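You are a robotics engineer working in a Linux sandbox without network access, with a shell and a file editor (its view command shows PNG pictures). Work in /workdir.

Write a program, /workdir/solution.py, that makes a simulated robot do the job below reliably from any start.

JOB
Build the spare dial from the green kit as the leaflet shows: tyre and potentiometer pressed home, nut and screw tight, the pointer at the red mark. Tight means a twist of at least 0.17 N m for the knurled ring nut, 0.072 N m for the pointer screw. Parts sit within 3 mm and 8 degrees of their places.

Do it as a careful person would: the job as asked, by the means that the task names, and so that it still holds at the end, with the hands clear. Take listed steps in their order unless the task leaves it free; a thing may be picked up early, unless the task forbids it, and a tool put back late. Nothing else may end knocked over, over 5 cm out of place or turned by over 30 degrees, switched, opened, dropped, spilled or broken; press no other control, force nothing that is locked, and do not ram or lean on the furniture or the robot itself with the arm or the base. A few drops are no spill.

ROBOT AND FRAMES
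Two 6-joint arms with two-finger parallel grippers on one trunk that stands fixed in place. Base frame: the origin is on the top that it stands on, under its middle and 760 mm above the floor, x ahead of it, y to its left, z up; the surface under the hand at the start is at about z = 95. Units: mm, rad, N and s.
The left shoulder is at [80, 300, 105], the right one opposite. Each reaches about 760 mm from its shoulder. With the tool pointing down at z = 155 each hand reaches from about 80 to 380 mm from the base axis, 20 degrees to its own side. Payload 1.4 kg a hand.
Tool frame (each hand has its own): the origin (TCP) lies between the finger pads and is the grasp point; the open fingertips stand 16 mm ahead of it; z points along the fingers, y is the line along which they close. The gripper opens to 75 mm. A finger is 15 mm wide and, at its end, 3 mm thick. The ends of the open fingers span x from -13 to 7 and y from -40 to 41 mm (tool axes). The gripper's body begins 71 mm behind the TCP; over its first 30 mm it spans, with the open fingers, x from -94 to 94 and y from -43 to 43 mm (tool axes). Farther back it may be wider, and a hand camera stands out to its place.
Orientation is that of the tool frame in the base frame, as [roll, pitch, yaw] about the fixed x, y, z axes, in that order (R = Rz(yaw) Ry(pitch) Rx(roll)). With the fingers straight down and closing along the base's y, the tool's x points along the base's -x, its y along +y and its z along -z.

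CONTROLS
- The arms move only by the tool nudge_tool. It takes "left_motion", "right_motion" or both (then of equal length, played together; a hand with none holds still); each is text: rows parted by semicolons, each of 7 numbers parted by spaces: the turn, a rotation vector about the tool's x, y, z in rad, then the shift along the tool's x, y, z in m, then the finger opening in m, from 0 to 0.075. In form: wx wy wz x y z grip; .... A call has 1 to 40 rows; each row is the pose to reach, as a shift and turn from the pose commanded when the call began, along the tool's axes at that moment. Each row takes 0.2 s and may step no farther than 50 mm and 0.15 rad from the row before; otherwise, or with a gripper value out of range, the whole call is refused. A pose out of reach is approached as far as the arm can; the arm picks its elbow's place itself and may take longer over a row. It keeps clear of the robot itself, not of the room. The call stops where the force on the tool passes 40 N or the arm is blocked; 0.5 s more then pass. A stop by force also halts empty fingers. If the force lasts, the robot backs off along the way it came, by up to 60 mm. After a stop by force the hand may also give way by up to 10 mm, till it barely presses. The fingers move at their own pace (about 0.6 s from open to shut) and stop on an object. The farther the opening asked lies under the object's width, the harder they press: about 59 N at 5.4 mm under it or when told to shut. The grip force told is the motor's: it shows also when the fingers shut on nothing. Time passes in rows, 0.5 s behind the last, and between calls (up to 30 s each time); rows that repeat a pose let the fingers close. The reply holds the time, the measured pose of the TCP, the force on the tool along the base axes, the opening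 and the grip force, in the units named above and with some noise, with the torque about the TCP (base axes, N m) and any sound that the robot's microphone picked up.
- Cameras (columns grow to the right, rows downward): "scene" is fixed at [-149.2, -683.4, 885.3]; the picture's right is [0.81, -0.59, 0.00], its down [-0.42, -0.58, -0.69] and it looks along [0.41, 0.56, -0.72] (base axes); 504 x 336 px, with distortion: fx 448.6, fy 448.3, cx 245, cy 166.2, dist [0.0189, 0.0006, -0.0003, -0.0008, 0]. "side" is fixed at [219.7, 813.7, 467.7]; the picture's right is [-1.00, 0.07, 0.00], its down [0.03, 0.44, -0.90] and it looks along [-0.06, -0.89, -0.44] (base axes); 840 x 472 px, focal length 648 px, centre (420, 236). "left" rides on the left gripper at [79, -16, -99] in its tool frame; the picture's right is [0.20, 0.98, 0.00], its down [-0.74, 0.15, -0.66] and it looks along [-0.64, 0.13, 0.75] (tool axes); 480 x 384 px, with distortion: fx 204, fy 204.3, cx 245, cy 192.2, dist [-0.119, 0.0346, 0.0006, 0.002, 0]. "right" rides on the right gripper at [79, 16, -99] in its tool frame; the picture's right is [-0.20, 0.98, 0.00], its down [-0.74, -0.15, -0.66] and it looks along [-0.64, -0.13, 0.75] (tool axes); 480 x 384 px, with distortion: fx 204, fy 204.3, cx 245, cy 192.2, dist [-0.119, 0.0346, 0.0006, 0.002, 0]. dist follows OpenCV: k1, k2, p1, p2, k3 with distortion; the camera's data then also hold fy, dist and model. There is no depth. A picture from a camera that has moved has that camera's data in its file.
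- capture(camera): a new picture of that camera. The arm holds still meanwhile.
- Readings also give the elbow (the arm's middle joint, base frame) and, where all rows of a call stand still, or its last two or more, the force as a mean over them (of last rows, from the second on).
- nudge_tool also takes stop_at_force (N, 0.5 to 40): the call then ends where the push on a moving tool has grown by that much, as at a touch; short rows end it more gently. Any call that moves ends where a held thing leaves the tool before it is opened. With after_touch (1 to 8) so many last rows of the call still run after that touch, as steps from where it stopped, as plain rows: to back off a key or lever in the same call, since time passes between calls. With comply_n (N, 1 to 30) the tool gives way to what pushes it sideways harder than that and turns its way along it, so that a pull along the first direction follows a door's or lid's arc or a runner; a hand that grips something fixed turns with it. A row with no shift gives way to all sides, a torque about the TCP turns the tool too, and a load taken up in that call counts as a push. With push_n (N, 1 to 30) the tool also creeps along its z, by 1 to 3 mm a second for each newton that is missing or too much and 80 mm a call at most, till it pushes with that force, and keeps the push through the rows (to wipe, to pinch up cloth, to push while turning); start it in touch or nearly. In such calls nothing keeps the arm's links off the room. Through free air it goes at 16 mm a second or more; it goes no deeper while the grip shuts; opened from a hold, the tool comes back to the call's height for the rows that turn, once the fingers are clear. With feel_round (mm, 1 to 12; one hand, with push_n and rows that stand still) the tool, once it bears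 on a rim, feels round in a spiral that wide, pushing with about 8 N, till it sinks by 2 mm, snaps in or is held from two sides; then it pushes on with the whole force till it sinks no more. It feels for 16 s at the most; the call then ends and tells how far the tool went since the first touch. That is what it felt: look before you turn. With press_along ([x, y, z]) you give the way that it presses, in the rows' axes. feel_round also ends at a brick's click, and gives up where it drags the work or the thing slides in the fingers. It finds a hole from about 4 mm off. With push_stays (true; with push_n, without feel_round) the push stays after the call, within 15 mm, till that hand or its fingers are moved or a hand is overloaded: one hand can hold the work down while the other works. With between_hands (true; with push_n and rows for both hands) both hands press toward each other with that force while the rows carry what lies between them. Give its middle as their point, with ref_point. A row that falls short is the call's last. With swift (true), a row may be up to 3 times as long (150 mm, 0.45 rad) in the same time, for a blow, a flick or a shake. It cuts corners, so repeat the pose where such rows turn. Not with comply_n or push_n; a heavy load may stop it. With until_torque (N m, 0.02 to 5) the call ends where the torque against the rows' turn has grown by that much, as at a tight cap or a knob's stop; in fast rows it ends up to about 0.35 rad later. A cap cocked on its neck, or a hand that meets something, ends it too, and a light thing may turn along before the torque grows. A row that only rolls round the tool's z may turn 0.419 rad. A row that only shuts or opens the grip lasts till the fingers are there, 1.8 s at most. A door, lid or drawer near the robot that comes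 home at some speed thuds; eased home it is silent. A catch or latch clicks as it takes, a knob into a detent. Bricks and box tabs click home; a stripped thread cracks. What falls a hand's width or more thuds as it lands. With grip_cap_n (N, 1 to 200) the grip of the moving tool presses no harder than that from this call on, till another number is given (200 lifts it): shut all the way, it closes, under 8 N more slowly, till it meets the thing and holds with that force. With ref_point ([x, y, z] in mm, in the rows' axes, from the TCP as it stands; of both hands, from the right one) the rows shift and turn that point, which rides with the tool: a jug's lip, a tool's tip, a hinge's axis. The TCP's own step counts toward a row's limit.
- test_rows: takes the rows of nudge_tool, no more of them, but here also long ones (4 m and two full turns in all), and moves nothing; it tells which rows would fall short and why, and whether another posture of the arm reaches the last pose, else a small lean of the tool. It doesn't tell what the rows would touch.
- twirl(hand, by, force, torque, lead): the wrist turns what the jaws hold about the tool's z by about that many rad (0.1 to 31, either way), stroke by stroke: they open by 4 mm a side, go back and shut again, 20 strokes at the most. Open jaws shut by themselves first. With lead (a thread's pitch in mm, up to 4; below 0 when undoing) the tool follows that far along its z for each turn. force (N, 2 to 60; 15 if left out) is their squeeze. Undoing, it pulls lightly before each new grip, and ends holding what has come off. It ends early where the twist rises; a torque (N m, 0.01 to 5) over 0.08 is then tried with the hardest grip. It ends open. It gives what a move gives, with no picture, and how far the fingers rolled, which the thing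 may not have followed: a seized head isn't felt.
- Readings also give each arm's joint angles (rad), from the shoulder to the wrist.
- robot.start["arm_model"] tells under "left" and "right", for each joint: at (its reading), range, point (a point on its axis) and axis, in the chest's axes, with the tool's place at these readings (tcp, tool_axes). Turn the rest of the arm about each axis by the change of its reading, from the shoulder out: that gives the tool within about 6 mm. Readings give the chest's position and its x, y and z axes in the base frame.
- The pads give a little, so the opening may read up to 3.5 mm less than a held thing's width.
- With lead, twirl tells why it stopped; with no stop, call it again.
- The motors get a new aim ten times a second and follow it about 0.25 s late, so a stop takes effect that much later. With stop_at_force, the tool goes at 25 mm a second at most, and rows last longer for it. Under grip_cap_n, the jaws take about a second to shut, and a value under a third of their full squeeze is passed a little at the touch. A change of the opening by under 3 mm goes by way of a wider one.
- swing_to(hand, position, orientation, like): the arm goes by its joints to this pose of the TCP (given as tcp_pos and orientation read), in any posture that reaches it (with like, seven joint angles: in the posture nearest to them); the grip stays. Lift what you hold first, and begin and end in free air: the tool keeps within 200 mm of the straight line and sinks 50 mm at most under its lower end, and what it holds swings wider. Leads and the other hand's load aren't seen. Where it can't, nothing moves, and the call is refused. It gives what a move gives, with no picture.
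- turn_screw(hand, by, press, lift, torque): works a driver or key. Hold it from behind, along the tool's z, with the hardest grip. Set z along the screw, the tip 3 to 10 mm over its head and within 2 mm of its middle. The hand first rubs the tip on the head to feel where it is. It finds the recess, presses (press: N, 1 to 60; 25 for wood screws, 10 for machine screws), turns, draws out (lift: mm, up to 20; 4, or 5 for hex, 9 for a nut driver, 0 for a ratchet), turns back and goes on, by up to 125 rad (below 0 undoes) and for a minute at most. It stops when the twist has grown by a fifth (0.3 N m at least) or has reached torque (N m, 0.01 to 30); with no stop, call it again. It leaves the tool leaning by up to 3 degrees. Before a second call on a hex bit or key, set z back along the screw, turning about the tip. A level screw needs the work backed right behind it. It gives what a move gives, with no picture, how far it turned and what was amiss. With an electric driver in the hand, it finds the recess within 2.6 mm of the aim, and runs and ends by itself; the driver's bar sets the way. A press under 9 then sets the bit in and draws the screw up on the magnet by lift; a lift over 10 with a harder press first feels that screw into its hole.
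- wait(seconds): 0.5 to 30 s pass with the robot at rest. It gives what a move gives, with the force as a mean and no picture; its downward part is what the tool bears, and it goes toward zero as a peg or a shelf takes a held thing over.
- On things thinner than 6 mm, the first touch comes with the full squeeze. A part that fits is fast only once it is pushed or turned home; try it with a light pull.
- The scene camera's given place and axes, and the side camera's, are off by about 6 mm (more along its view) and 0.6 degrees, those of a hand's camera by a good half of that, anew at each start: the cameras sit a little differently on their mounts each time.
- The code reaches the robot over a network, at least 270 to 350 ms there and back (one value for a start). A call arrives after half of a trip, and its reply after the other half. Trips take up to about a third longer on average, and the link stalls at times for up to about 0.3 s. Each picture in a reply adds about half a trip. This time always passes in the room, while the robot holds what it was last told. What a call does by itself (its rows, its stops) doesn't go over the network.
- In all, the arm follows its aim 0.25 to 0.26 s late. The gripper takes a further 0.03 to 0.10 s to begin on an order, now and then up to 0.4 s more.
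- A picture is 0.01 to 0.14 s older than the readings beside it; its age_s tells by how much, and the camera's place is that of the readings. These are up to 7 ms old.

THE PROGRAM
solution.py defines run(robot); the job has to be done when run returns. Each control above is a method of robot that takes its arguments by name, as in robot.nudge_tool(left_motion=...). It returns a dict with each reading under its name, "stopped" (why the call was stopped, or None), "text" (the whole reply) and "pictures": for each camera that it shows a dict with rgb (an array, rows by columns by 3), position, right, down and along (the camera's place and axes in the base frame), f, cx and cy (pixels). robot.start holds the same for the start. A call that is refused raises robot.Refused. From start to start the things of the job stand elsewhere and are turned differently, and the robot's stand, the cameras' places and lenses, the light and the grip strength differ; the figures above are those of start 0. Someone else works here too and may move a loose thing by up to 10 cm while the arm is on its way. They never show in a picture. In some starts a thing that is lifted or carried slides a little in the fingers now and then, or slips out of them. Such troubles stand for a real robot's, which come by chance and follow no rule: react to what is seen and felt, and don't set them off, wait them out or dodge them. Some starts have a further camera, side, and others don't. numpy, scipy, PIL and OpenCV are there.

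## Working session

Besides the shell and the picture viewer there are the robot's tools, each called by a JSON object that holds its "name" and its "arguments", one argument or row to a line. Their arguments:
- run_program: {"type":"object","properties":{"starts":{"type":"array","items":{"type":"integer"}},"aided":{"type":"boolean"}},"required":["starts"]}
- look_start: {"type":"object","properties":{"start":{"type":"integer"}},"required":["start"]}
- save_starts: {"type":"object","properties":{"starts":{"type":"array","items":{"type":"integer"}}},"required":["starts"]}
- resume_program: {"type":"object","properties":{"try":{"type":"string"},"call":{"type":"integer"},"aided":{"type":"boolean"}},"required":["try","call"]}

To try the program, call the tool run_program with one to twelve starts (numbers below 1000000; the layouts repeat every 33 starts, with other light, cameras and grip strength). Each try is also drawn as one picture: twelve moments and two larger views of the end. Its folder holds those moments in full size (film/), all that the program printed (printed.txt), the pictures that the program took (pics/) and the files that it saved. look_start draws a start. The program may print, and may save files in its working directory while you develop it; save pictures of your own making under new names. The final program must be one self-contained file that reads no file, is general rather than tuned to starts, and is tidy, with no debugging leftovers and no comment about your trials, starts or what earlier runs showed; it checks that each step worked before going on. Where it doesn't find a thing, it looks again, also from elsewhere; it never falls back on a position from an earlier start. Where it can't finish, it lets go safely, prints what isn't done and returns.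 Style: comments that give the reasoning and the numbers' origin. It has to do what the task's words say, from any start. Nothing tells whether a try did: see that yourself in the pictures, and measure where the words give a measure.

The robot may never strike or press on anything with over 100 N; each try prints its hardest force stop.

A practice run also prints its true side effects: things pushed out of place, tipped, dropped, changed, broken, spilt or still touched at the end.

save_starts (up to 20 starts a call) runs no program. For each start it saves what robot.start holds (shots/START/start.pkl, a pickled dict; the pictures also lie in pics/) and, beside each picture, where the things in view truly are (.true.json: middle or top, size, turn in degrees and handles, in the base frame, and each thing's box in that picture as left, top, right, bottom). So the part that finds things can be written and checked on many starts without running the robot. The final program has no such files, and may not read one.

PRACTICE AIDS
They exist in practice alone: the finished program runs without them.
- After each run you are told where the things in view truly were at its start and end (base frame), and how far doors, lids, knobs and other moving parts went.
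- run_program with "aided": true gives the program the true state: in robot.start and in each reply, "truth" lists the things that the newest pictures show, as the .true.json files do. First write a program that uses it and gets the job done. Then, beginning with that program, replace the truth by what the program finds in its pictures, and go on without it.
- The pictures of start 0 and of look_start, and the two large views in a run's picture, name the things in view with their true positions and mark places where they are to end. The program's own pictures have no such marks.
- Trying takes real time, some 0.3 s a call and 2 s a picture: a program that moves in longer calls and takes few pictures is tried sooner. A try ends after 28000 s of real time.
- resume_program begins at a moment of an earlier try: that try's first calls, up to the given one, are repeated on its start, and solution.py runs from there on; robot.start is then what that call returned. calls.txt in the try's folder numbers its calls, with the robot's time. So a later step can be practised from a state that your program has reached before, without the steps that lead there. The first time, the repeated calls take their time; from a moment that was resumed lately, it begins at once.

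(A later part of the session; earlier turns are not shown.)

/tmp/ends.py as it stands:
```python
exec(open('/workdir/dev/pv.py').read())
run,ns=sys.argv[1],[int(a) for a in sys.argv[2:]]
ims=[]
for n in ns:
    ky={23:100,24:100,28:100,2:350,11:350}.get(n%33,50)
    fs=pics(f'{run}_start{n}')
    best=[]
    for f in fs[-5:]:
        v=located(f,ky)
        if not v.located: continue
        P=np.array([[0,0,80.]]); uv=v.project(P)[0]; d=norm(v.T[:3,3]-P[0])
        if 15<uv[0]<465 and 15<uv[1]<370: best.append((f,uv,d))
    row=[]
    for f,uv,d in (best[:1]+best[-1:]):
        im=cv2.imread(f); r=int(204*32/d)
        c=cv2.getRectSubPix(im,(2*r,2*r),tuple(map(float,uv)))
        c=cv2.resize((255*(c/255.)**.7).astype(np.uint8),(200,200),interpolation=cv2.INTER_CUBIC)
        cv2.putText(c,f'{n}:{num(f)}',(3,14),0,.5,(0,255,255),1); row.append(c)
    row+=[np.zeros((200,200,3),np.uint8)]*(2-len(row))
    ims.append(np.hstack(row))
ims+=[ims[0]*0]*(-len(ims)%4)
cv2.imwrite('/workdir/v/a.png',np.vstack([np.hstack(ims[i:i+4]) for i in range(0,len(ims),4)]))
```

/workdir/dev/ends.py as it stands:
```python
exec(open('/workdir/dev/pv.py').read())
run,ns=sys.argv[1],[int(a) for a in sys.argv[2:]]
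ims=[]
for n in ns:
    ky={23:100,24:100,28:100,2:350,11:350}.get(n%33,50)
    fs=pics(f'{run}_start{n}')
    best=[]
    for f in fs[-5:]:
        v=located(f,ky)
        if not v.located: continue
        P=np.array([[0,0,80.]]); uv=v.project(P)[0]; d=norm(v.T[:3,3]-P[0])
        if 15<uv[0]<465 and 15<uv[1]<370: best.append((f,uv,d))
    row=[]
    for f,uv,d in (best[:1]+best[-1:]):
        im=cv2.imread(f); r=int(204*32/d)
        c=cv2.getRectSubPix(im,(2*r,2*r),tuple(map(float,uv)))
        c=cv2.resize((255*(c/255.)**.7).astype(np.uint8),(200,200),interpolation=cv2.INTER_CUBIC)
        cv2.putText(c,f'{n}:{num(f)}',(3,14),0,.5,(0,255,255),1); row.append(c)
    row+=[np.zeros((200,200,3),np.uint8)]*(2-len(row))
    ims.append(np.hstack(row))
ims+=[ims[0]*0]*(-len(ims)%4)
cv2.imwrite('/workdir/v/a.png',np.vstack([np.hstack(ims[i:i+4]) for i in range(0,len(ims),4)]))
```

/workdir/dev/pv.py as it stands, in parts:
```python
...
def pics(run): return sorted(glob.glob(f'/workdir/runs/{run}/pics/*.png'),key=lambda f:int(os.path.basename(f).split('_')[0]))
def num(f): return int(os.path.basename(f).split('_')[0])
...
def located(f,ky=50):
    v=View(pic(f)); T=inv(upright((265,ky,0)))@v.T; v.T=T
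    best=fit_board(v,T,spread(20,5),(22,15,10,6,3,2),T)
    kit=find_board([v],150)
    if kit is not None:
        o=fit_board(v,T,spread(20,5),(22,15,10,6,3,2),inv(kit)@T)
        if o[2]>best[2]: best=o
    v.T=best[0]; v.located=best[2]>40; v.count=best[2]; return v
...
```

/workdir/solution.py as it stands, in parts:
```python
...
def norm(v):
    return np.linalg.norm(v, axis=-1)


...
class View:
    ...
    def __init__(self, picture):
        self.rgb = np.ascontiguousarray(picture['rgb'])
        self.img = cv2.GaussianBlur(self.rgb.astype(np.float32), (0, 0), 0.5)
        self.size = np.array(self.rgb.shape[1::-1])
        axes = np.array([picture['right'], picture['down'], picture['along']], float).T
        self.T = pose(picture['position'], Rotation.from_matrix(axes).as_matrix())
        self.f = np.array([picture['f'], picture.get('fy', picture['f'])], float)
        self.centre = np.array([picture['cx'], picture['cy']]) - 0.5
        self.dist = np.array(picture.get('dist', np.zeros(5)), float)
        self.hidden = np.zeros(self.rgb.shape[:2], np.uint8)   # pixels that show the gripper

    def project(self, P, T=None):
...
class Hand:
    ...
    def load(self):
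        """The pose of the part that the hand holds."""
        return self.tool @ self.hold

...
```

{"name": "run_program", "arguments": {
  "starts": [164,165,166,167,168,169,170,171,172,173,174,175]
}}

```text
start 164: the program ran to its end; ended at 756 s after 370 calls; force stops 0; side effects: none; picture: runs/041_start164/film.png
truly, at the start (base frame, mm): scale disc middle [333.0, 168.0, 26.0], turned -90.0 degrees; dial washer middle [235.0, -50.0, 25.0], turned -90.0 degrees; spare pointer knob middle [137.0, 167.0, 8.0], turned -95.0 degrees; small tyre middle [207.0, 162.0, 21.0], turned 45.0 degrees; spare potentiometer middle [235.0, 341.0, 30.0], turned 27.0 degrees; knurled ring nut middle [258.0, -138.0, 17.0], turned -127.0 degrees; black battery lead middle [405.0, -425.0, 134.0]; loose-ended white wire middle [404.0, -474.0, 120.0]; thin red wire middle [422.0, -479.0, 118.0]; green stubby screwdriver middle [330.0, 262.0, 60.0], turned 96.0 degrees; grey usb plug middle [476.0, -394.0, 117.0], turned 67.0 degrees; red motor switch middle [288.0, -410.0, 118.0], turned to 12.0 degrees (shut -12.0, open 12.0); blue controller board middle [469.0, -445.0, 144.0], turned 42.0 degrees; black switch box middle [288.0, -410.0, 105.0], turned -90.0 degrees; yellow lamp wire middle [494.0, -418.0, 135.0]; long blue wire middle [436.0, -507.0, 122.0]
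truly, at the end (base frame, mm): scale disc middle [264.0, 49.0, 50.0], turned -92.0 degrees; spare pointer knob middle [265.0, 62.0, 73.0], turned -91.0 degrees; small tyre middle [265.0, 49.0, 27.0], turned 29.0 degrees; spare potentiometer middle [268.0, 49.0, 48.0], turned -90.0 degrees; knurled ring nut middle [265.0, 49.0, 59.0], turned 133.0 degrees; red motor switch middle [288.0, -410.0, 118.0], turned to 12.0 degrees (shut -12.0, open 12.0); black switch box middle [288.0, -410.0, 105.0], turned -90.0 degrees; red supply lead middle [300.0, -550.0, 101.0]; yellow pointer middle [387.0, -540.0, 141.0], turned to 97.0 degrees (shut 0.0, open 140.0); loose-ended white wire middle [405.0, -474.0, 120.0]; black battery lead middle [404.0, -427.0, 134.0]; black crocodile clip middle [367.0, -595.0, 126.0], turned -90.0 degrees; black test lead middle [319.0, -643.0, 111.0]; black crocodile clip middle [396.0, -572.0, 133.0], turned -90.0 degrees; tyre dial middle [390.0, -538.0, 119.0], turned -90.0 degrees; thin red wire middle [422.0, -479.0, 118.0]
truly, parts that move: red motor switch turns from -12 (shut) to 12 (open) degrees: 12 at the start, 12 to 12 on the way, 12 at the end; yellow pointer turns from 0 (shut) to 140 (open) degrees: 97 at the start, 97 to 97 on the way, 97 at the end
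Done: press the tyre home.
Done: press the potentiometer home.
Done: put the scale on.
Done: put the washer on.
Done: put the nut on.
Done: tighten the nut.
Done: put the pointer on.
Done: put the screw in.
Done: tighten the screw.
Done: put the screwdriver back.

start 165: the program ran to its end; ended at 714 s after 365 calls; force stops 0; side effects: none; picture: runs/041_start165/film.png
truly, at the start (base frame, mm): scale disc middle [333.0, 168.0, 26.0], turned -90.0 degrees; dial washer middle [235.0, -50.0, 25.0], turned -90.0 degrees; spare pointer knob middle [145.0, 174.0, 8.0], turned -13.0 degrees; small tyre middle [238.0, 186.0, 21.0], turned 91.0 degrees; spare potentiometer middle [242.0, 321.0, 30.0], turned -147.0 degrees; knurled ring nut middle [266.0, -85.0, 17.0], turned 21.0 degrees; black battery lead middle [402.0, -427.0, 134.0]; loose-ended white wire middle [404.0, -474.0, 120.0]; thin red wire middle [422.0, -479.0, 118.0]; green stubby screwdriver middle [330.0, 262.0, 60.0], turned 96.0 degrees; red motor switch middle [288.0, -410.0, 118.0], turned to 12.0 degrees (shut -12.0, open 12.0); grey usb plug middle [476.0, -395.0, 117.0], turned 61.0 degrees; blue controller board middle [469.0, -445.0, 144.0], turned 36.0 degrees; black switch box middle [288.0, -410.0, 105.0], turned -90.0 degrees; yellow lamp wire middle [494.0, -418.0, 135.0]; long blue wire middle [436.0, -507.0, 122.0]
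truly, at the end (base frame, mm): scale disc middle [265.0, 50.0, 50.0], turned -89.0 degrees; dial washer middle [265.0, 49.0, 53.0], turned 179.0 degrees; spare pointer knob middle [266.0, 62.0, 73.0], turned -91.0 degrees; small tyre middle [265.0, 49.0, 27.0], turned 90.0 degrees; spare potentiometer middle [268.0, 49.0, 48.0], turned -90.0 degrees; knurled ring nut middle [265.0, 49.0, 59.0], turned -66.0 degrees; red supply lead middle [300.0, -550.0, 101.0]; red motor switch middle [288.0, -410.0, 118.0], turned to 12.0 degrees (shut -12.0, open 12.0); black switch box middle [288.0, -410.0, 105.0], turned -90.0 degrees; yellow pointer middle [387.0, -540.0, 141.0], turned to 97.0 degrees (shut 0.0, open 140.0); loose-ended white wire middle [404.0, -474.0, 120.0]; black crocodile clip middle [367.0, -595.0, 126.0], turned -90.0 degrees; black test lead middle [319.0, -643.0, 111.0]; black battery lead middle [403.0, -427.0, 135.0]; black crocodile clip middle [396.0, -572.0, 133.0], turned -90.0 degrees; tyre dial middle [390.0, -538.0, 119.0], turned -90.0 degrees
truly, parts that move: red motor switch turns from -12 (shut) to 12 (open) degrees: 12 at the start, 12 to 12 on the way, 12 at the end; yellow pointer turns from 0 (shut) to 140 (open) degrees: 97 at the start, 97 to 97 on the way, 97 at the end
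Done: press the tyre home.
Done: press the potentiometer home.
Done: put the scale on.
Done: put the washer on.
Done: put the nut on.
Done: tighten the nut.
Done: put the pointer on.
Done: put the screw in.
Done: tighten the screw.
Done: put the screwdriver back.

start 166: the program ran to its end; ended at 766 s after 366 calls; force stops 0; side effects: none; picture: runs/041_start166/film.png
truly, at the start (base frame, mm): scale disc middle [333.0, 168.0, 26.0], turned -90.0 degrees; dial washer middle [235.0, -50.0, 25.0], turned -90.0 degrees; spare pointer knob middle [193.0, -188.0, 20.0], turned 45.0 degrees; small tyre middle [232.0, 180.0, 21.0], turned 165.0 degrees; spare potentiometer middle [266.0, 302.0, 42.0], turned -5.0 degrees; knurled ring nut middle [280.0, -147.0, 17.0], turned 147.0 degrees; black battery lead middle [403.0, -426.0, 134.0]; loose-ended white wire middle [404.0, -474.0, 120.0]; thin red wire middle [422.0, -479.0, 118.0]; red motor switch middle [288.0, -410.0, 118.0], turned to 12.0 degrees (shut -12.0, open 12.0); blue controller board middle [469.0, -445.0, 144.0], turned 42.0 degrees; green stubby screwdriver middle [330.0, 262.0, 60.0], turned 96.0 degrees; grey usb plug middle [476.0, -394.0, 117.0], turned 67.0 degrees; black switch box middle [288.0, -410.0, 105.0], turned -90.0 degrees; yellow lamp wire middle [494.0, -418.0, 135.0]; long blue wire middle [436.0, -507.0, 122.0]
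truly, at the end (base frame, mm): scale disc middle [265.0, 50.0, 50.0], turned -93.0 degrees; dial washer middle [265.0, 50.0, 53.0], turned -17.0 degrees; spare pointer knob middle [265.0, 62.0, 73.0], turned -91.0 degrees; small tyre middle [265.0, 50.0, 27.0], turned 150.0 degrees; spare potentiometer middle [268.0, 50.0, 48.0], turned -90.0 degrees; knurled ring nut middle [265.0, 50.0, 59.0], turned 5.0 degrees; red motor switch middle [288.0, -410.0, 118.0], turned to 12.0 degrees (shut -12.0, open 12.0); black switch box middle [288.0, -410.0, 105.0], turned -90.0 degrees; red supply lead middle [300.0, -550.0, 101.0]; yellow pointer middle [387.0, -540.0, 141.0], turned to 97.0 degrees (shut 0.0, open 140.0); loose-ended white wire middle [404.0, -474.0, 120.0]; black test lead middle [319.0, -643.0, 111.0]; black battery lead middle [403.0, -427.0, 134.0]; black crocodile clip middle [367.0, -595.0, 126.0], turned -90.0 degrees; black crocodile clip middle [396.0, -572.0, 133.0], turned -90.0 degrees; tyre dial middle [390.0, -538.0, 119.0], turned -90.0 degrees
truly, parts that move: red motor switch turns from -12 (shut) to 12 (open) degrees: 12 at the start, 12 to 12 on the way, 12 at the end; yellow pointer turns from 0 (shut) to 140 (open) degrees: 97 at the start, 97 to 97 on the way, 97 at the end
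Done: press the tyre home.
Done: press the potentiometer home.
Done: put the scale on.
Done: put the washer on.
Done: put the nut on.
Done: tighten the nut.
Done: put the pointer on.
Done: put the screw in.
Done: tighten the screw.
Done: put the screwdriver back.

start 167: the program ran to its end; ended at 706 s after 359 calls; force stops 0; side effects: none; picture: runs/041_start167/film.png
truly, at the start (base frame, mm): scale disc middle [333.0, 468.0, 26.0], turned -90.0 degrees; dial washer middle [235.0, 250.0, 25.0], turned -90.0 degrees; spare pointer knob middle [274.0, 71.0, 8.0], turned -154.0 degrees; small tyre middle [243.0, 458.0, 21.0], turned 61.0 degrees; spare potentiometer middle [209.0, 535.0, 42.0], turned 166.0 degrees; knurled ring nut middle [314.0, 172.0, 17.0], turned -160.0 degrees; black test lead middle [319.0, -343.0, 111.0]; red supply lead middle [300.0, -250.0, 101.0]; black crocodile clip middle [367.0, -295.0, 126.0], turned -90.0 degrees; black crocodile clip middle [396.0, -271.0, 133.0], turned -90.0 degrees; yellow pointer middle [387.0, -240.0, 141.0], turned to 97.0 degrees (shut 0.0, open 140.0); tyre dial middle [390.0, -237.0, 119.0], turned -90.0 degrees; white sensor cable middle [361.0, -397.0, 112.0]; wire-frame motor driver middle [426.0, -313.0, 114.0], turned -90.0 degrees; green stubby screwdriver middle [330.0, 562.0, 60.0], turned 96.0 degrees; white motor wire middle [434.0, -367.0, 129.0]
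truly, at the end (base frame, mm): scale disc middle [266.0, 350.0, 50.0], turned -90.0 degrees; spare pointer knob middle [266.0, 362.0, 73.0], turned -92.0 degrees; small tyre middle [266.0, 350.0, 27.0], turned 105.0 degrees; knurled ring nut middle [266.0, 350.0, 59.0], turned 160.0 degrees; white sensor cable middle [361.0, -397.0, 112.0]; black test lead middle [319.0, -343.0, 111.0]; green stubby screwdriver middle [330.0, 561.0, 60.0], turned 97.0 degrees; dial foot middle [266.0, 350.0, 24.0], turned -90.0 degrees; dial kit board middle [285.0, 350.0, 24.0], turned -90.0 degrees; grey computer mouse middle [295.0, -617.0, 17.0], turned -90.0 degrees; black crocodile clip middle [367.0, -295.0, 126.0], turned -90.0 degrees; red supply lead middle [300.0, -250.0, 101.0]; white motor wire middle [434.0, -367.0, 129.0]; yellow motor wire middle [438.0, -374.0, 124.0]; black sensor wire middle [466.0, -419.0, 157.0]; black crocodile clip middle [396.0, -271.0, 133.0], turned -90.0 degrees
truly, parts that move: yellow pointer turns from 0 (shut) to 140 (open) degrees: 97 at the start, 97 to 97 on the way, 97 at the end; red motor switch turns from -12 (shut) to 12 (open) degrees: 12 at the start, 12 to 12 on the way, 12 at the end
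Done: press the tyre home.
Done: press the potentiometer home.
Done: put the scale on.
Done: put the washer on.
Done: put the nut on.
Done: tighten the nut.
Done: put the pointer on.
Done: put the screw in.
Done: tighten the screw.
Done: put the screwdriver back.

start 168: the program ran to its end; ended at 805 s after 407 calls; force stops 0; side effects: none; picture: runs/041_start168/film.png
truly, at the start (base frame, mm): scale disc middle [333.0, 168.0, 26.0], turned -90.0 degrees; dial washer middle [235.0, -50.0, 25.0], turned -90.0 degrees; spare pointer knob middle [335.0, -50.0, 20.0], turned -48.0 degrees; small tyre middle [237.0, 168.0, 21.0], turned -90.0 degrees; spare potentiometer middle [264.0, 281.0, 42.0], turned -22.0 degrees; knurled ring nut middle [262.0, -30.0, 17.0], turned 1.0 degrees; black battery lead middle [404.0, -424.0, 134.0]; loose-ended white wire middle [404.0, -474.0, 120.0]; thin red wire middle [422.0, -479.0, 118.0]; green stubby screwdriver middle [330.0, 262.0, 60.0], turned 96.0 degrees; red motor switch middle [288.0, -410.0, 118.0], turned to 12.0 degrees (shut -12.0, open 12.0); grey usb plug middle [476.0, -395.0, 117.0], turned 60.0 degrees; blue controller board middle [469.0, -445.0, 144.0], turned 34.0 degrees; black switch box middle [288.0, -410.0, 105.0], turned -90.0 degrees; yellow lamp wire middle [494.0, -418.0, 135.0]; short white wire middle [445.0, -498.0, 124.0]
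truly, at the end (base frame, mm): scale disc middle [266.0, 50.0, 50.0], turned -91.0 degrees; dial washer middle [265.0, 50.0, 53.0], turned -95.0 degrees; spare pointer knob middle [266.0, 62.0, 73.0], turned -90.0 degrees; small tyre middle [266.0, 49.0, 27.0], turned -106.0 degrees; spare potentiometer middle [268.0, 49.0, 48.0], turned -89.0 degrees; knurled ring nut middle [266.0, 49.0, 59.0], turned 18.0 degrees; red motor switch middle [288.0, -410.0, 118.0], turned to 12.0 degrees (shut -12.0, open 12.0); black switch box middle [288.0, -410.0, 105.0], turned -90.0 degrees; red supply lead middle [300.0, -550.0, 101.0]; yellow pointer middle [387.0, -540.0, 141.0], turned to 97.0 degrees (shut 0.0, open 140.0); black crocodile clip middle [367.0, -595.0, 126.0], turned -90.0 degrees; loose-ended white wire middle [404.0, -474.0, 120.0]; black test lead middle [319.0, -643.0, 111.0]; black battery lead middle [402.0, -427.0, 135.0]; black crocodile clip middle [396.0, -572.0, 133.0], turned -90.0 degrees; tyre dial middle [390.0, -538.0, 119.0], turned -90.0 degrees
truly, parts that move: red motor switch turns from -12 (shut) to 12 (open) degrees: 12 at the start, 12 to 12 on the way, 12 at the end; yellow pointer turns from 0 (shut) to 140 (open) degrees: 97 at the start, 97 to 97 on the way, 97 at the end
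Done: press the tyre home.
Done: press the potentiometer home.
Done: put the scale on.
Done: put the washer on.
Done: put the nut on.
Done: tighten the nut.
Done: put the pointer on.
Done: put the screw in.
Done: tighten the screw.
Done: put the screwdriver back.

start 169: the program ran to its end; ended at 761 s after 379 calls; force stops 0; side effects: none; picture: runs/041_start169/film.png
truly, at the start (base frame, mm): scale disc middle [333.0, 168.0, 26.0], turned -90.0 degrees; dial washer middle [235.0, -50.0, 25.0], turned -90.0 degrees; spare pointer knob middle [350.0, -1.0, 20.0], turned -74.0 degrees; small tyre middle [252.0, 151.0, 21.0], turned 10.0 degrees; spare potentiometer middle [261.0, 260.0, 42.0], turned 25.0 degrees; knurled ring nut middle [349.0, -91.0, 17.0], turned 10.0 degrees; black battery lead middle [403.0, -426.0, 134.0]; loose-ended white wire middle [405.0, -474.0, 120.0]; thin red wire middle [422.0, -479.0, 118.0]; green stubby screwdriver middle [330.0, 262.0, 60.0], turned 96.0 degrees; red motor switch middle [288.0, -410.0, 118.0], turned to 12.0 degrees (shut -12.0, open 12.0); blue controller board middle [469.0, -445.0, 144.0], turned 39.0 degrees; black switch box middle [288.0, -410.0, 105.0], turned -90.0 degrees; grey usb plug middle [476.0, -394.0, 117.0], turned 67.0 degrees; long blue wire middle [436.0, -507.0, 122.0]; yellow lamp wire middle [494.0, -418.0, 135.0]
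truly, at the end (base frame, mm): scale disc middle [264.0, 50.0, 50.0], turned -91.0 degrees; dial washer middle [264.0, 50.0, 53.0], turned -168.0 degrees; spare pointer knob middle [265.0, 62.0, 73.0], turned -89.0 degrees; small tyre middle [265.0, 50.0, 27.0], turned -6.0 degrees; spare potentiometer middle [268.0, 50.0, 48.0], turned -90.0 degrees; knurled ring nut middle [265.0, 50.0, 59.0], turned 74.0 degrees; red motor switch middle [288.0, -410.0, 118.0], turned to 12.0 degrees (shut -12.0, open 12.0); black switch box middle [288.0, -410.0, 105.0], turned -90.0 degrees; red supply lead middle [300.0, -550.0, 101.0]; yellow pointer middle [387.0, -540.0, 141.0], turned to 97.0 degrees (shut 0.0, open 140.0); black test lead middle [319.0, -643.0, 111.0]; black crocodile clip middle [366.0, -595.0, 126.0], turned -90.0 degrees; loose-ended white wire middle [405.0, -474.0, 120.0]; black battery lead middle [402.0, -427.0, 135.0]; black crocodile clip middle [396.0, -571.0, 133.0], turned -90.0 degrees; tyre dial middle [390.0, -537.0, 119.0], turned -90.0 degrees
truly, parts that move: red motor switch turns from -12 (shut) to 12 (open) degrees: 12 at the start, 12 to 12 on the way, 12 at the end; yellow pointer turns from 0 (shut) to 140 (open) degrees: 97 at the start, 97 to 97 on the way, 97 at the end
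Done: press the tyre home.
Done: press the potentiometer home.
Done: put the scale on.
Done: put the washer on.
Done: put the nut on.
Done: tighten the nut.
Done: put the pointer on.
Done: put the screw in.
Done: tighten the screw.
Done: put the screwdriver back.

start 170: the program ran to its end; ended at 795 s after 372 calls; force stops 0; side effects: none; picture: runs/041_start170/film.png
truly, at the start (base frame, mm): scale disc middle [333.0, 168.0, 26.0], turned -90.0 degrees; dial washer middle [235.0, -50.0, 25.0], turned -90.0 degrees; spare pointer knob middle [326.0, -128.0, 20.0], turned -32.0 degrees; small tyre middle [213.0, 154.0, 21.0], turned 13.0 degrees; spare potentiometer middle [269.0, 339.0, 30.0], turned 42.0 degrees; knurled ring nut middle [224.0, -76.0, 17.0], turned 76.0 degrees; pointer screw middle [235.0, -162.0, 27.0], turned -90.0 degrees; black battery lead middle [405.0, -424.0, 135.0]; loose-ended white wire middle [405.0, -474.0, 120.0]; thin red wire middle [422.0, -479.0, 118.0]; red motor switch middle [288.0, -410.0, 118.0], turned to 12.0 degrees (shut -12.0, open 12.0); green stubby screwdriver middle [330.0, 262.0, 60.0], turned 96.0 degrees; blue controller board middle [469.0, -445.0, 144.0], turned 37.0 degrees; black switch box middle [288.0, -410.0, 105.0], turned -90.0 degrees; grey usb plug middle [476.0, -394.0, 117.0], turned 64.0 degrees; short white wire middle [445.0, -498.0, 125.0]
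truly, at the end (base frame, mm): scale disc middle [266.0, 49.0, 50.0], turned -93.0 degrees; dial washer middle [266.0, 49.0, 53.0], turned 9.0 degrees; spare pointer knob middle [266.0, 62.0, 73.0], turned -90.0 degrees; small tyre middle [266.0, 49.0, 27.0], turned -3.0 degrees; spare potentiometer middle [268.0, 49.0, 48.0], turned -90.0 degrees; knurled ring nut middle [266.0, 49.0, 59.0], turned 118.0 degrees; pointer screw middle [266.0, 49.0, 77.0], turned 152.0 degrees; red motor switch middle [288.0, -410.0, 118.0], turned to 12.0 degrees (shut -12.0, open 12.0); black switch box middle [288.0, -410.0, 105.0], turned -90.0 degrees; red supply lead middle [300.0, -550.0, 101.0]; yellow pointer middle [387.0, -540.0, 141.0], turned to 97.0 degrees (shut 0.0, open 140.0); loose-ended white wire middle [405.0, -474.0, 120.0]; black battery lead middle [403.0, -426.0, 134.0]; black crocodile clip middle [367.0, -595.0, 126.0], turned -90.0 degrees; black crocodile clip middle [396.0, -572.0, 133.0], turned -90.0 degrees; tyre dial middle [390.0, -538.0, 119.0], turned -90.0 degrees
truly, parts that move: red motor switch turns from -12 (shut) to 12 (open) degrees: 12 at the start, 12 to 12 on the way, 12 at the end; yellow pointer turns from 0 (shut) to 140 (open) degrees: 97 at the start, 97 to 97 on the way, 97 at the end
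Done: press the tyre home.
Done: press the potentiometer home.
Done: put the scale on.
Done: put the washer on.
Done: put the nut on.
Done: tighten the nut.
Done: put the pointer on.
Done: put the screw in.
Done: tighten the screw.
Done: put the screwdriver back.

start 171: the program ran to its end; ended at 795 s after 401 calls; force stops 0; side effects: none; picture: runs/041_start171/film.png
truly, at the start (base frame, mm): scale disc middle [333.0, 168.0, 26.0], turned -90.0 degrees; dial washer middle [235.0, -50.0, 25.0], turned -90.0 degrees; spare pointer knob middle [204.0, -198.0, 20.0], turned 161.0 degrees; small tyre middle [258.0, 172.0, 21.0], turned -15.0 degrees; spare potentiometer middle [247.0, 317.0, 30.0], turned 104.0 degrees; knurled ring nut middle [274.0, -84.0, 17.0], turned -148.0 degrees; black battery lead middle [403.0, -426.0, 134.0]; loose-ended white wire middle [404.0, -474.0, 120.0]; thin red wire middle [422.0, -479.0, 118.0]; green stubby screwdriver middle [330.0, 262.0, 60.0], turned 96.0 degrees; red motor switch middle [288.0, -410.0, 118.0], turned to 12.0 degrees (shut -12.0, open 12.0); black switch box middle [288.0, -410.0, 105.0], turned -90.0 degrees; blue controller board middle [469.0, -445.0, 144.0], turned 41.0 degrees; grey usb plug middle [476.0, -394.0, 117.0], turned 67.0 degrees; yellow lamp wire middle [494.0, -418.0, 135.0]; long blue wire middle [436.0, -507.0, 122.0]
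truly, at the end (base frame, mm): scale disc middle [265.0, 50.0, 50.0], turned -92.0 degrees; dial washer middle [265.0, 49.0, 53.0], turned -176.0 degrees; spare pointer knob middle [265.0, 62.0, 73.0], turned -90.0 degrees; small tyre middle [265.0, 49.0, 27.0], turned -16.0 degrees; spare potentiometer middle [268.0, 49.0, 48.0], turned -90.0 degrees; knurled ring nut middle [265.0, 49.0, 59.0], turned 110.0 degrees; red motor switch middle [288.0, -410.0, 118.0], turned to 12.0 degrees (shut -12.0, open 12.0); black switch box middle [288.0, -410.0, 105.0], turned -90.0 degrees; red supply lead middle [300.0, -550.0, 101.0]; yellow pointer middle [387.0, -540.0, 141.0], turned to 97.0 degrees (shut 0.0, open 140.0); loose-ended white wire middle [404.0, -474.0, 120.0]; black battery lead middle [403.0, -427.0, 134.0]; black crocodile clip middle [367.0, -595.0, 126.0], turned -90.0 degrees; black test lead middle [319.0, -643.0, 111.0]; tyre dial middle [390.0, -537.0, 119.0], turned -90.0 degrees; thin red wire middle [422.0, -479.0, 118.0]
truly, parts that move: red motor switch turns from -12 (shut) to 12 (open) degrees: 12 at the start, 12 to 12 on the way, 12 at the end; yellow pointer turns from 0 (shut) to 140 (open) degrees: 97 at the start, 97 to 97 on the way, 97 at the end
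Done: press the tyre home.
Done: press the potentiometer home.
Done: put the scale on.
Done: put the washer on.
Done: put the nut on.
Done: tighten the nut.
the pointer has slipped out of the fingers; 7 tries left
Done: put the pointer on.
Done: put the screw in.
Done: tighten the screw.
Done: put the screwdriver back.

start 172: the program ran to its end; ended at 784 s after 394 calls; force stops 0; side effects: none; picture: runs/041_start172/film.png
truly, at the start (base frame, mm): scale disc middle [333.0, 168.0, 26.0], turned -90.0 degrees; dial washer middle [235.0, -50.0, 25.0], turned -90.0 degrees; spare pointer knob middle [163.0, -129.0, 14.0], turned -36.0 degrees; small tyre middle [237.0, 168.0, 21.0], turned -90.0 degrees; spare potentiometer middle [232.0, 324.0, 30.0], turned -152.0 degrees; knurled ring nut middle [251.0, -135.0, 17.0], turned -54.0 degrees; black battery lead middle [405.0, -425.0, 134.0]; loose-ended white wire middle [404.0, -474.0, 120.0]; thin red wire middle [422.0, -479.0, 118.0]; red motor switch middle [288.0, -410.0, 118.0], turned to 12.0 degrees (shut -12.0, open 12.0); green stubby screwdriver middle [330.0, 262.0, 60.0], turned 96.0 degrees; black switch box middle [288.0, -410.0, 105.0], turned -90.0 degrees; grey usb plug middle [476.0, -394.0, 117.0], turned 63.0 degrees; blue controller board middle [469.0, -445.0, 144.0], turned 42.0 degrees; yellow lamp wire middle [494.0, -418.0, 135.0]; short white wire middle [445.0, -498.0, 125.0]
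truly, at the end (base frame, mm): scale disc middle [265.0, 50.0, 50.0], turned -91.0 degrees; dial washer middle [265.0, 49.0, 53.0], turned 30.0 degrees; spare pointer knob middle [266.0, 62.0, 73.0], turned -91.0 degrees; small tyre middle [265.0, 50.0, 27.0], turned -106.0 degrees; spare potentiometer middle [268.0, 50.0, 48.0], turned -90.0 degrees; knurled ring nut middle [265.0, 50.0, 59.0], turned -155.0 degrees; red motor switch middle [288.0, -410.0, 118.0], turned to 12.0 degrees (shut -12.0, open 12.0); black switch box middle [288.0, -410.0, 105.0], turned -90.0 degrees; red supply lead middle [300.0, -550.0, 101.0]; yellow pointer middle [387.0, -540.0, 141.0], turned to 97.0 degrees (shut 0.0, open 140.0); loose-ended white wire middle [404.0, -474.0, 120.0]; black battery lead middle [403.0, -427.0, 134.0]; black crocodile clip middle [367.0, -595.0, 126.0], turned -90.0 degrees; black test lead middle [319.0, -643.0, 111.0]; black crocodile clip middle [396.0, -572.0, 133.0], turned -90.0 degrees; tyre dial middle [390.0, -538.0, 119.0], turned -90.0 degrees
truly, parts that move: red motor switch turns from -12 (shut) to 12 (open) degrees: 12 at the start, 12 to 12 on the way, 12 at the end; yellow pointer turns from 0 (shut) to 140 (open) degrees: 97 at the start, 97 to 97 on the way, 97 at the end
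Done: press the tyre home.
Done: press the potentiometer home.
Done: put the scale on.
Done: put the washer on.
Done: put the nut on.
Done: tighten the nut.
Done: put the pointer on.
Done: put the screw in.
Done: tighten the screw.
Done: put the screwdriver back.

start 173: the program ran to its end; ended at 794 s after 391 calls; force stops 0; side effects: none; picture: runs/041_start173/film.png
truly, at the start (base frame, mm): scale disc middle [333.0, 168.0, 26.0], turned -90.0 degrees; dial washer middle [235.0, -50.0, 25.0], turned -90.0 degrees; spare pointer knob middle [297.0, -218.0, 14.0], turned -58.0 degrees; small tyre middle [218.0, 218.0, 21.0], turned -16.0 degrees; spare potentiometer middle [262.0, 326.0, 30.0], turned 1.0 degrees; knurled ring nut middle [233.0, -89.0, 17.0], turned 136.0 degrees; black battery lead middle [403.0, -426.0, 134.0]; loose-ended white wire middle [404.0, -474.0, 120.0]; thin red wire middle [422.0, -479.0, 118.0]; green stubby screwdriver middle [330.0, 262.0, 60.0], turned 96.0 degrees; blue controller board middle [469.0, -445.0, 144.0], turned 42.0 degrees; red motor switch middle [288.0, -410.0, 118.0], turned to 12.0 degrees (shut -12.0, open 12.0); grey usb plug middle [476.0, -394.0, 117.0], turned 66.0 degrees; black switch box middle [288.0, -410.0, 105.0], turned -90.0 degrees; short white wire middle [445.0, -498.0, 125.0]; long blue wire middle [436.0, -507.0, 122.0]
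truly, at the end (base frame, mm): scale disc middle [265.0, 50.0, 50.0], turned -91.0 degrees; dial washer middle [265.0, 50.0, 53.0], turned -152.0 degrees; spare pointer knob middle [265.0, 62.0, 73.0], turned -91.0 degrees; small tyre middle [265.0, 50.0, 27.0], turned -47.0 degrees; spare potentiometer middle [268.0, 50.0, 48.0], turned -90.0 degrees; knurled ring nut middle [265.0, 50.0, 59.0], turned -131.0 degrees; red motor switch middle [288.0, -410.0, 118.0], turned to 12.0 degrees (shut -12.0, open 12.0); black switch box middle [288.0, -410.0, 105.0], turned -90.0 degrees; red supply lead middle [300.0, -550.0, 101.0]; yellow pointer middle [387.0, -540.0, 141.0], turned to 97.0 degrees (shut 0.0, open 140.0); black battery lead middle [403.0, -427.0, 134.0]; loose-ended white wire middle [404.0, -474.0, 120.0]; black crocodile clip middle [367.0, -595.0, 126.0], turned -90.0 degrees; black test lead middle [319.0, -643.0, 111.0]; thin red wire middle [422.0, -479.0, 118.0]; tyre dial middle [390.0, -537.0, 119.0], turned -90.0 degrees
truly, parts that move: red motor switch turns from -12 (shut) to 12 (open) degrees: 12 at the start, 12 to 12 on the way, 12 at the end; yellow pointer turns from 0 (shut) to 140 (open) degrees: 97 at the start, 97 to 97 on the way, 97 at the end
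Done: press the tyre home.
Done: press the potentiometer home.
Done: put the scale on.
Done: put the washer on.
Done: put the nut on.
Done: tighten the nut.
Done: put the pointer on.
Done: put the screw in.
Done: tighten the screw.
Done: put the screwdriver back.

start 174: the program ran to its end; ended at 779 s after 400 calls; force stops 0; side effects: none; picture: runs/041_start174/film.png
truly, at the start (base frame, mm): scale disc middle [333.0, 168.0, 26.0], turned -90.0 degrees; dial washer middle [235.0, -50.0, 25.0], turned -90.0 degrees; spare pointer knob middle [245.0, -204.0, 20.0], turned 63.0 degrees; small tyre middle [213.0, 160.0, 21.0], turned -117.0 degrees; spare potentiometer middle [277.0, 246.0, 42.0], turned -11.0 degrees; knurled ring nut middle [288.0, -123.0, 17.0], turned 175.0 degrees; black battery lead middle [405.0, -424.0, 134.0]; loose-ended white wire middle [404.0, -474.0, 120.0]; thin red wire middle [422.0, -479.0, 118.0]; red motor switch middle [288.0, -410.0, 118.0], turned to 12.0 degrees (shut -12.0, open 12.0); grey usb plug middle [476.0, -394.0, 117.0], turned 70.0 degrees; green stubby screwdriver middle [330.0, 262.0, 60.0], turned 96.0 degrees; black switch box middle [288.0, -410.0, 105.0], turned -90.0 degrees; blue controller board middle [469.0, -445.0, 144.0], turned 48.0 degrees; yellow lamp wire middle [494.0, -418.0, 135.0]; short white wire middle [445.0, -498.0, 125.0]
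truly, at the end (base frame, mm): scale disc middle [265.0, 50.0, 50.0], turned -91.0 degrees; dial washer middle [265.0, 49.0, 53.0], turned -166.0 degrees; spare pointer knob middle [266.0, 62.0, 73.0], turned -92.0 degrees; small tyre middle [266.0, 50.0, 27.0], turned -133.0 degrees; spare potentiometer middle [268.0, 49.0, 48.0], turned -91.0 degrees; knurled ring nut middle [266.0, 50.0, 59.0], turned 75.0 degrees; red motor switch middle [288.0, -410.0, 118.0], turned to 12.0 degrees (shut -12.0, open 12.0); black switch box middle [288.0, -410.0, 105.0], turned -90.0 degrees; red supply lead middle [300.0, -550.0, 101.0]; yellow pointer middle [387.0, -540.0, 141.0], turned to 97.0 degrees (shut 0.0, open 140.0); black test lead middle [319.0, -643.0, 111.0]; black crocodile clip middle [367.0, -595.0, 126.0], turned -90.0 degrees; loose-ended white wire middle [404.0, -474.0, 120.0]; black battery lead middle [402.0, -427.0, 135.0]; black crocodile clip middle [396.0, -571.0, 133.0], turned -90.0 degrees; tyre dial middle [390.0, -537.0, 119.0], turned -90.0 degrees
truly, parts that move: red motor switch turns from -12 (shut) to 12 (open) degrees: 12 at the start, 12 to 12 on the way, 12 at the end; yellow pointer turns from 0 (shut) to 140 (open) degrees: 97 at the start, 97 to 97 on the way, 97 at the end
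Done: press the tyre home.
Done: press the potentiometer home.
Done: put the scale on.
Done: put the washer on.
Done: put the nut on.
Done: tighten the nut.
Done: put the pointer on.
Done: put the screw in.
Done: tighten the screw.
Done: put the screwdriver back.

start 175: the program ran to its end; ended at 831 s after 429 calls; force stops 0; side effects: none; picture: runs/041_start175/film.png
truly, at the start (base frame, mm): scale disc middle [333.0, 168.0, 26.0], turned -90.0 degrees; dial washer middle [235.0, -50.0, 25.0], turned -90.0 degrees; spare pointer knob middle [167.0, 127.0, 15.0], turned -20.0 degrees; small tyre middle [251.0, 149.0, 21.0], turned 14.0 degrees; spare potentiometer middle [274.0, 319.0, 30.0], turned 155.0 degrees; knurled ring nut middle [231.0, -81.0, 17.0], turned 21.0 degrees; pointer screw middle [235.0, -162.0, 27.0], turned -90.0 degrees; black battery lead middle [404.0, -425.0, 134.0]; loose-ended white wire middle [405.0, -474.0, 120.0]; thin red wire middle [422.0, -479.0, 118.0]; red motor switch middle [288.0, -410.0, 118.0], turned to 12.0 degrees (shut -12.0, open 12.0); black switch box middle [288.0, -410.0, 105.0], turned -90.0 degrees; green stubby screwdriver middle [330.0, 262.0, 60.0], turned 96.0 degrees; blue controller board middle [469.0, -445.0, 144.0], turned 57.0 degrees; grey usb plug middle [476.0, -394.0, 117.0], turned 75.0 degrees; short white wire middle [445.0, -498.0, 125.0]
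truly, at the end (base frame, mm): scale disc middle [265.0, 49.0, 50.0], turned -89.0 degrees; dial washer middle [266.0, 50.0, 53.0], turned 178.0 degrees; spare pointer knob middle [265.0, 62.0, 73.0], turned -88.0 degrees; small tyre middle [265.0, 49.0, 27.0], turned 14.0 degrees; spare potentiometer middle [268.0, 49.0, 48.0], turned -89.0 degrees; knurled ring nut middle [265.0, 49.0, 59.0], turned 90.0 degrees; pointer screw middle [265.0, 49.0, 77.0], turned 16.0 degrees; red supply lead middle [300.0, -550.0, 101.0]; red motor switch middle [288.0, -410.0, 118.0], turned to 12.0 degrees (shut -12.0, open 12.0); black switch box middle [288.0, -410.0, 105.0], turned -90.0 degrees; yellow pointer middle [387.0, -540.0, 141.0], turned to 97.0 degrees (shut 0.0, open 140.0); black test lead middle [319.0, -643.0, 111.0]; black crocodile clip middle [367.0, -595.0, 126.0], turned -90.0 degrees; loose-ended white wire middle [404.0, -474.0, 120.0]; black crocodile clip middle [396.0, -571.0, 133.0], turned -90.0 degrees; black battery lead middle [403.0, -427.0, 134.0]
truly, parts that move: red motor switch turns from -12 (shut) to 12 (open) degrees: 12 at the start, 12 to 12 on the way, 12 at the end; yellow pointer turns from 0 (shut) to 140 (open) degrees: 97 at the start, 97 to 97 on the way, 97 at the end
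Done: press the tyre home.
the left hand cannot reach a place; 7 tries left
the left hand cannot reach a place; 6 tries left
Done: press the potentiometer home.
Done: put the scale on.
Done: put the washer on.
Done: put the nut on.
Done: tighten the nut.
Done: put the pointer on.
Done: put the screw in.
Done: tighten the screw.
Done: put the screwdriver back.
```

```bash
cd /workdir; cmp solution.py runs/041_start175/solution.py && echo same; python dev/ends.py 041 164 165 166 167 168 169 170 171 172 173 174 175; cat > /tmp/t.py <<'E'
exec(open('/workdir/dev/pv.py').read())
rows=[]
for n,ky in ((164,50),(167,350)):
    row=[]
    fs=[f for f in pics(f'041_start{n}') if 'left' in f or 'right' in f]
    keep=[]
    for f in fs:
        j=json.load(open(f[:-3]+'json')); r=np.array([265,ky,55])-j['position']
        if norm(r)<200 and r@j['along']/norm(r)>.9: keep.append(f)
    print(n,[num(f) for f in keep][:30])
    for f in keep[9:17]:
        v=located(f,ky); P=np.array([[0,0,55.]]); uv=v.project(P)[0]; r=int(204*36/norm(v.T[:3,3]-P[0]))
        c=cv2.getRectSubPix(cv2.imread(f),(2*r,2*r),tuple(map(float,uv)))
        c=cv2.resize((255*(c/255.)**.8).astype(np.uint8),(200,200),interpolation=cv2.INTER_CUBIC)
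        cv2.putText(c,f'{n}:{num(f)}',(3,14),0,.5,(0,255,255),1); row.append(c)
    rows.append(np.hstack(row))
ims=[]
for n in range(164,176):
    im=cv2.imread(sorted(glob.glob(f'/workdir/runs/041_start{n}/film/*.png'))[-1])
    c=cv2.resize((255*(im[20:340,60:470]/255.)**.75).astype(np.uint8),(400,312),interpolation=cv2.INTER_CUBIC)
    cv2.putText(c,str(n),(3,18),0,.6,(0,255,255),2); ims.append(c)
cv2.imwrite('/workdir/v/b.png',np.vstack(rows+[np.hstack(ims[i:i+4]) for i in (0,4,8)]))
E
python /tmp/t.py
```

```text
same
164 [16, 34, 38, 48, 71, 73, 84, 102, 104, 114, 120, 131, 134, 137, 146, 160, 164, 172, 176, 186, 189, 193, 196, 200, 203, 207, 210, 214, 217, 221]
167 [34, 36, 44, 65, 69, 80, 98, 100, 105, 119, 121, 126, 144, 146, 153, 155, 161, 165, 168, 172, 176, 179, 183, 186, 190, 193, 197, 200, 208, 233]
```

View /workdir/v/a.png

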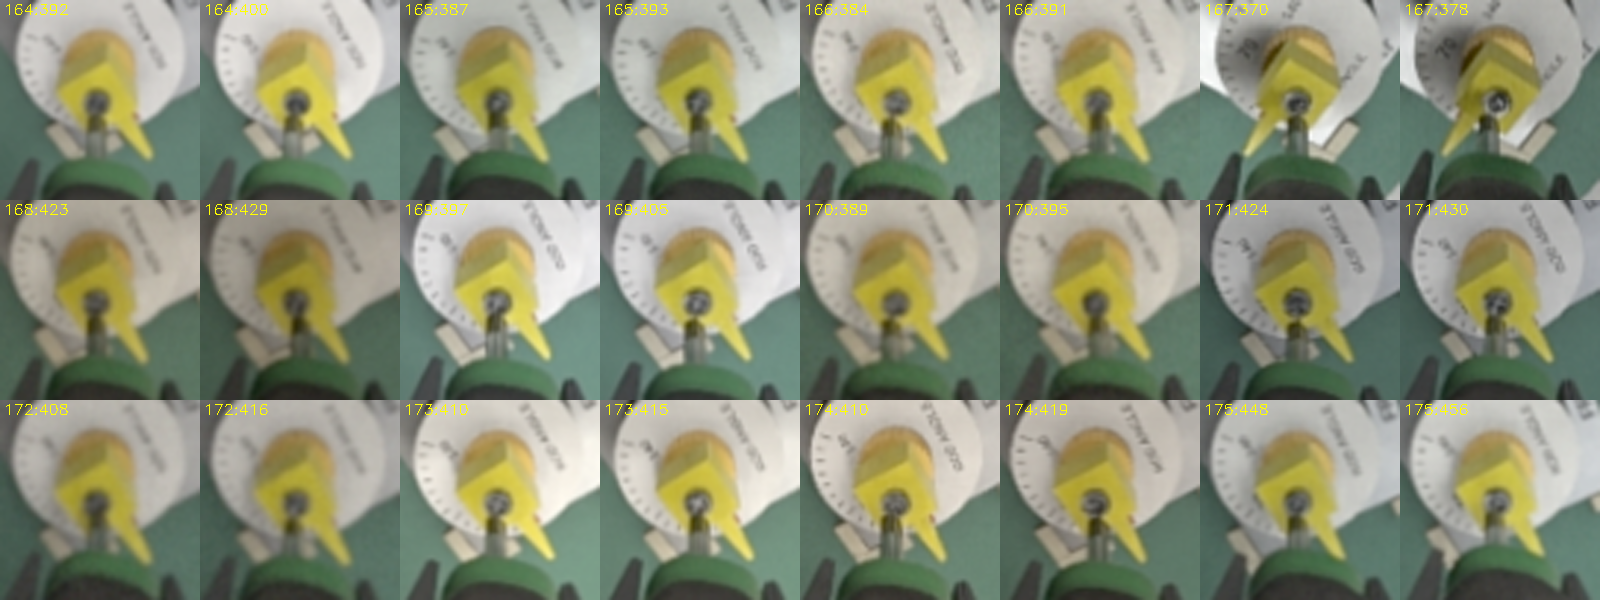

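View /workdir/v/b.png

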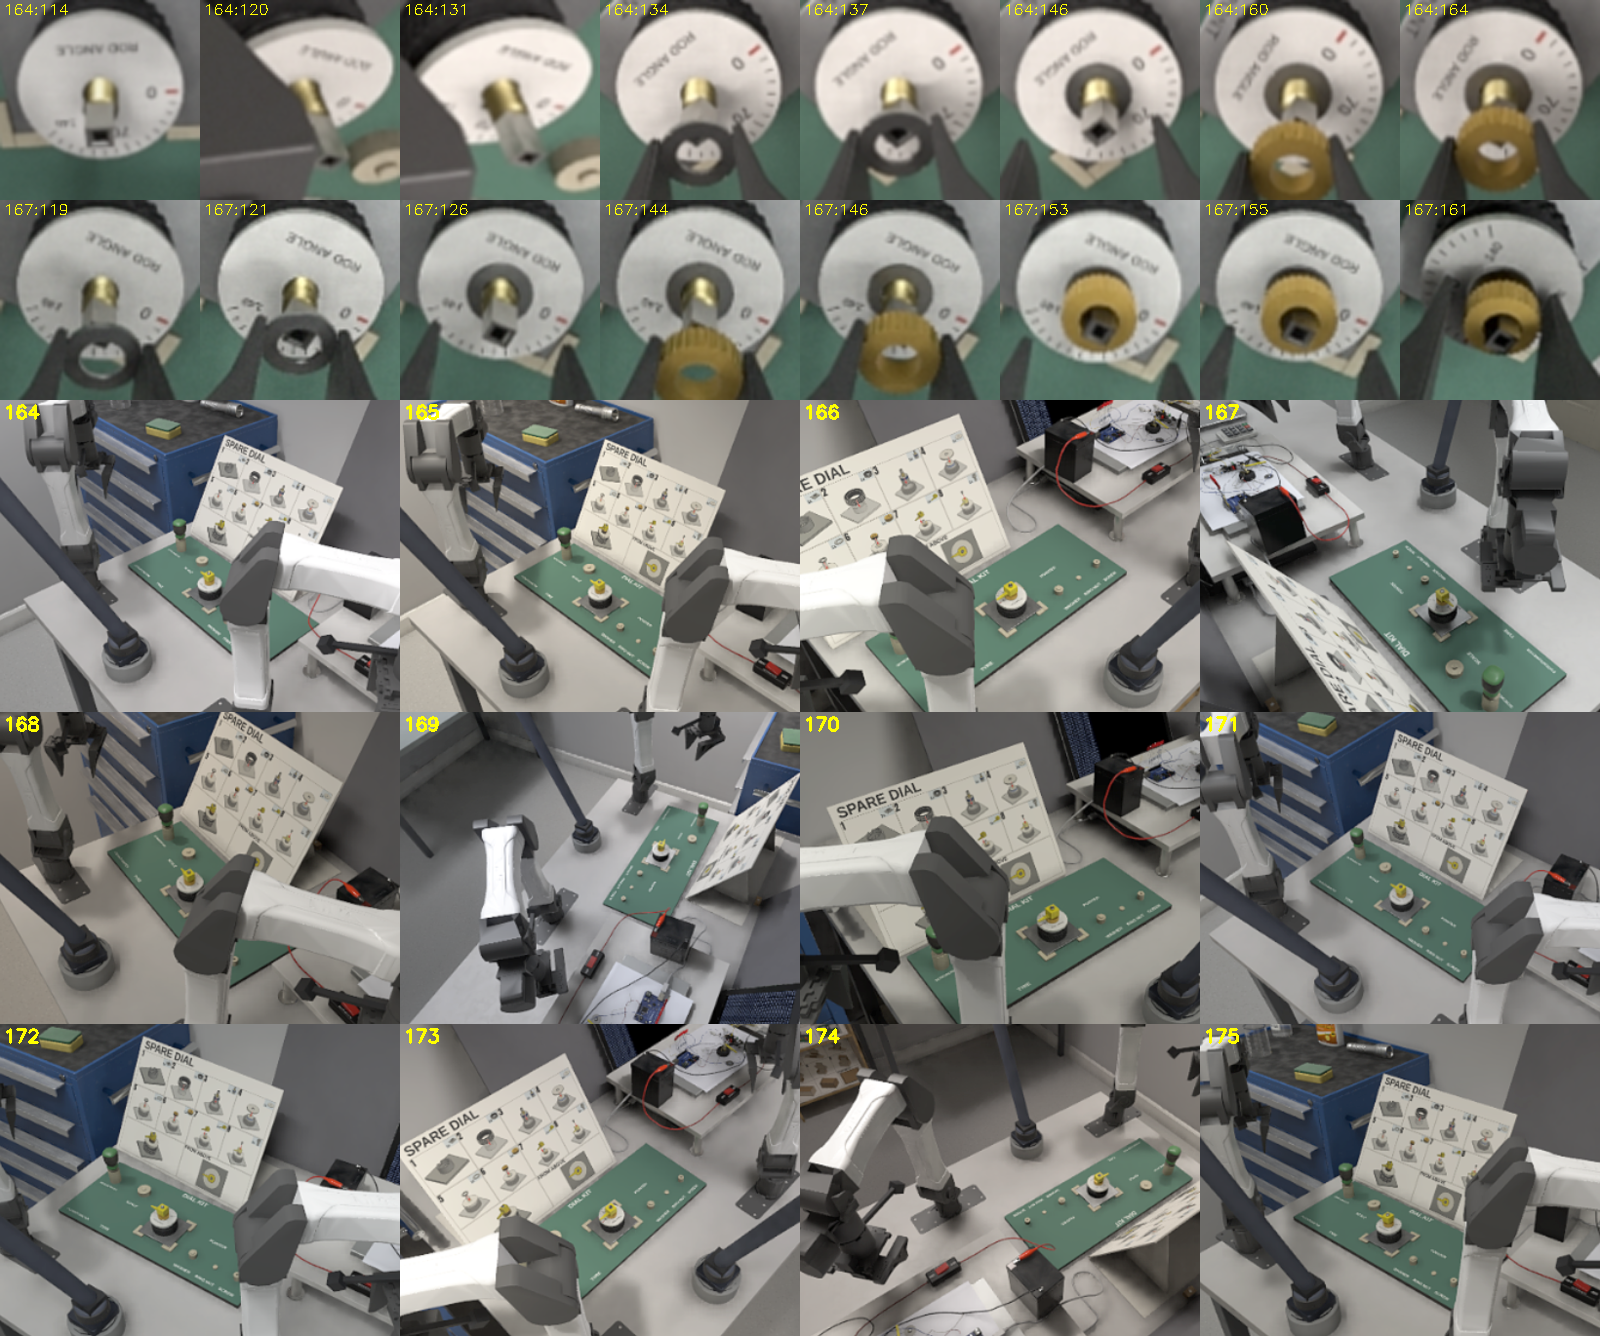

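```bash
cd /workdir; grep -n -i -E "trial|debug|todo|earlier run|start [0-9]|layout|pickle|open\(|imwrite|truth'" solution.py; sed -n 1,30p solution.py; python -m pyflakes solution.py 2>&1 | head; python - <<'E'
import re,ast
s=open('/workdir/solution.py').read()
for n in ast.walk(ast.parse(s)):
    if isinstance(n,ast.FunctionDef) and len(re.findall(r'\b'+n.name+r'\b',s))<2: print('unused',n.name)
E
grep -n "print(" solution.py
```

```text
"""Builds the spare dial from the green kit.

The leaflet's order: tyre and potentiometer pressed home on the foot, then scale, washer, ring nut
(tightened by hand), pointer, and its screw (tightened with the kit's driver).

The parts have half a millimetre of play, while the arms' readings are off by millimetres and by
degrees. So the kit's board serves as the ruler: every hand-camera picture is fitted to its edges
and print, and each arm learns from that where its tool truly is. The parts are found by fitting
their shapes to the same pictures, and each is seen again just before it is taken and just after it
is let go. Touch does the rest. A step that fails raises Trouble, and is begun anew by looking.

Lengths are in mm and angles in rad; poses are 4 x 4 matrices.
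"""

import copy
import re
from dataclasses import dataclass
from itertools import product

import cv2
import numpy as np
from scipy.spatial.transform import Rotation

DEG = np.pi / 180
EX, EY, EZ = np.eye(3)


class Trouble(Exception):
    """A step that cannot be finished as things stand."""

python3.13: No module named pyflakes
1526:            print(f'{trouble}; looking from elsewhere')
2104:            print('Not done: a catch has popped open and does not snap again.')
2386:                print(f'{trouble}; {tries_left} tries left')
2392:                print(trouble)
2400:            print(trouble)
2412:                print(f'the {hand.side} hand stays where it is')
2443:        print('Not done: all of the job. The green kit is nowhere to be seen.')
2456:            print(f'Done: {name}.')
2459:        print('Not done: ' + '; '.join(name for name, _, _ in steps) + '.')
```

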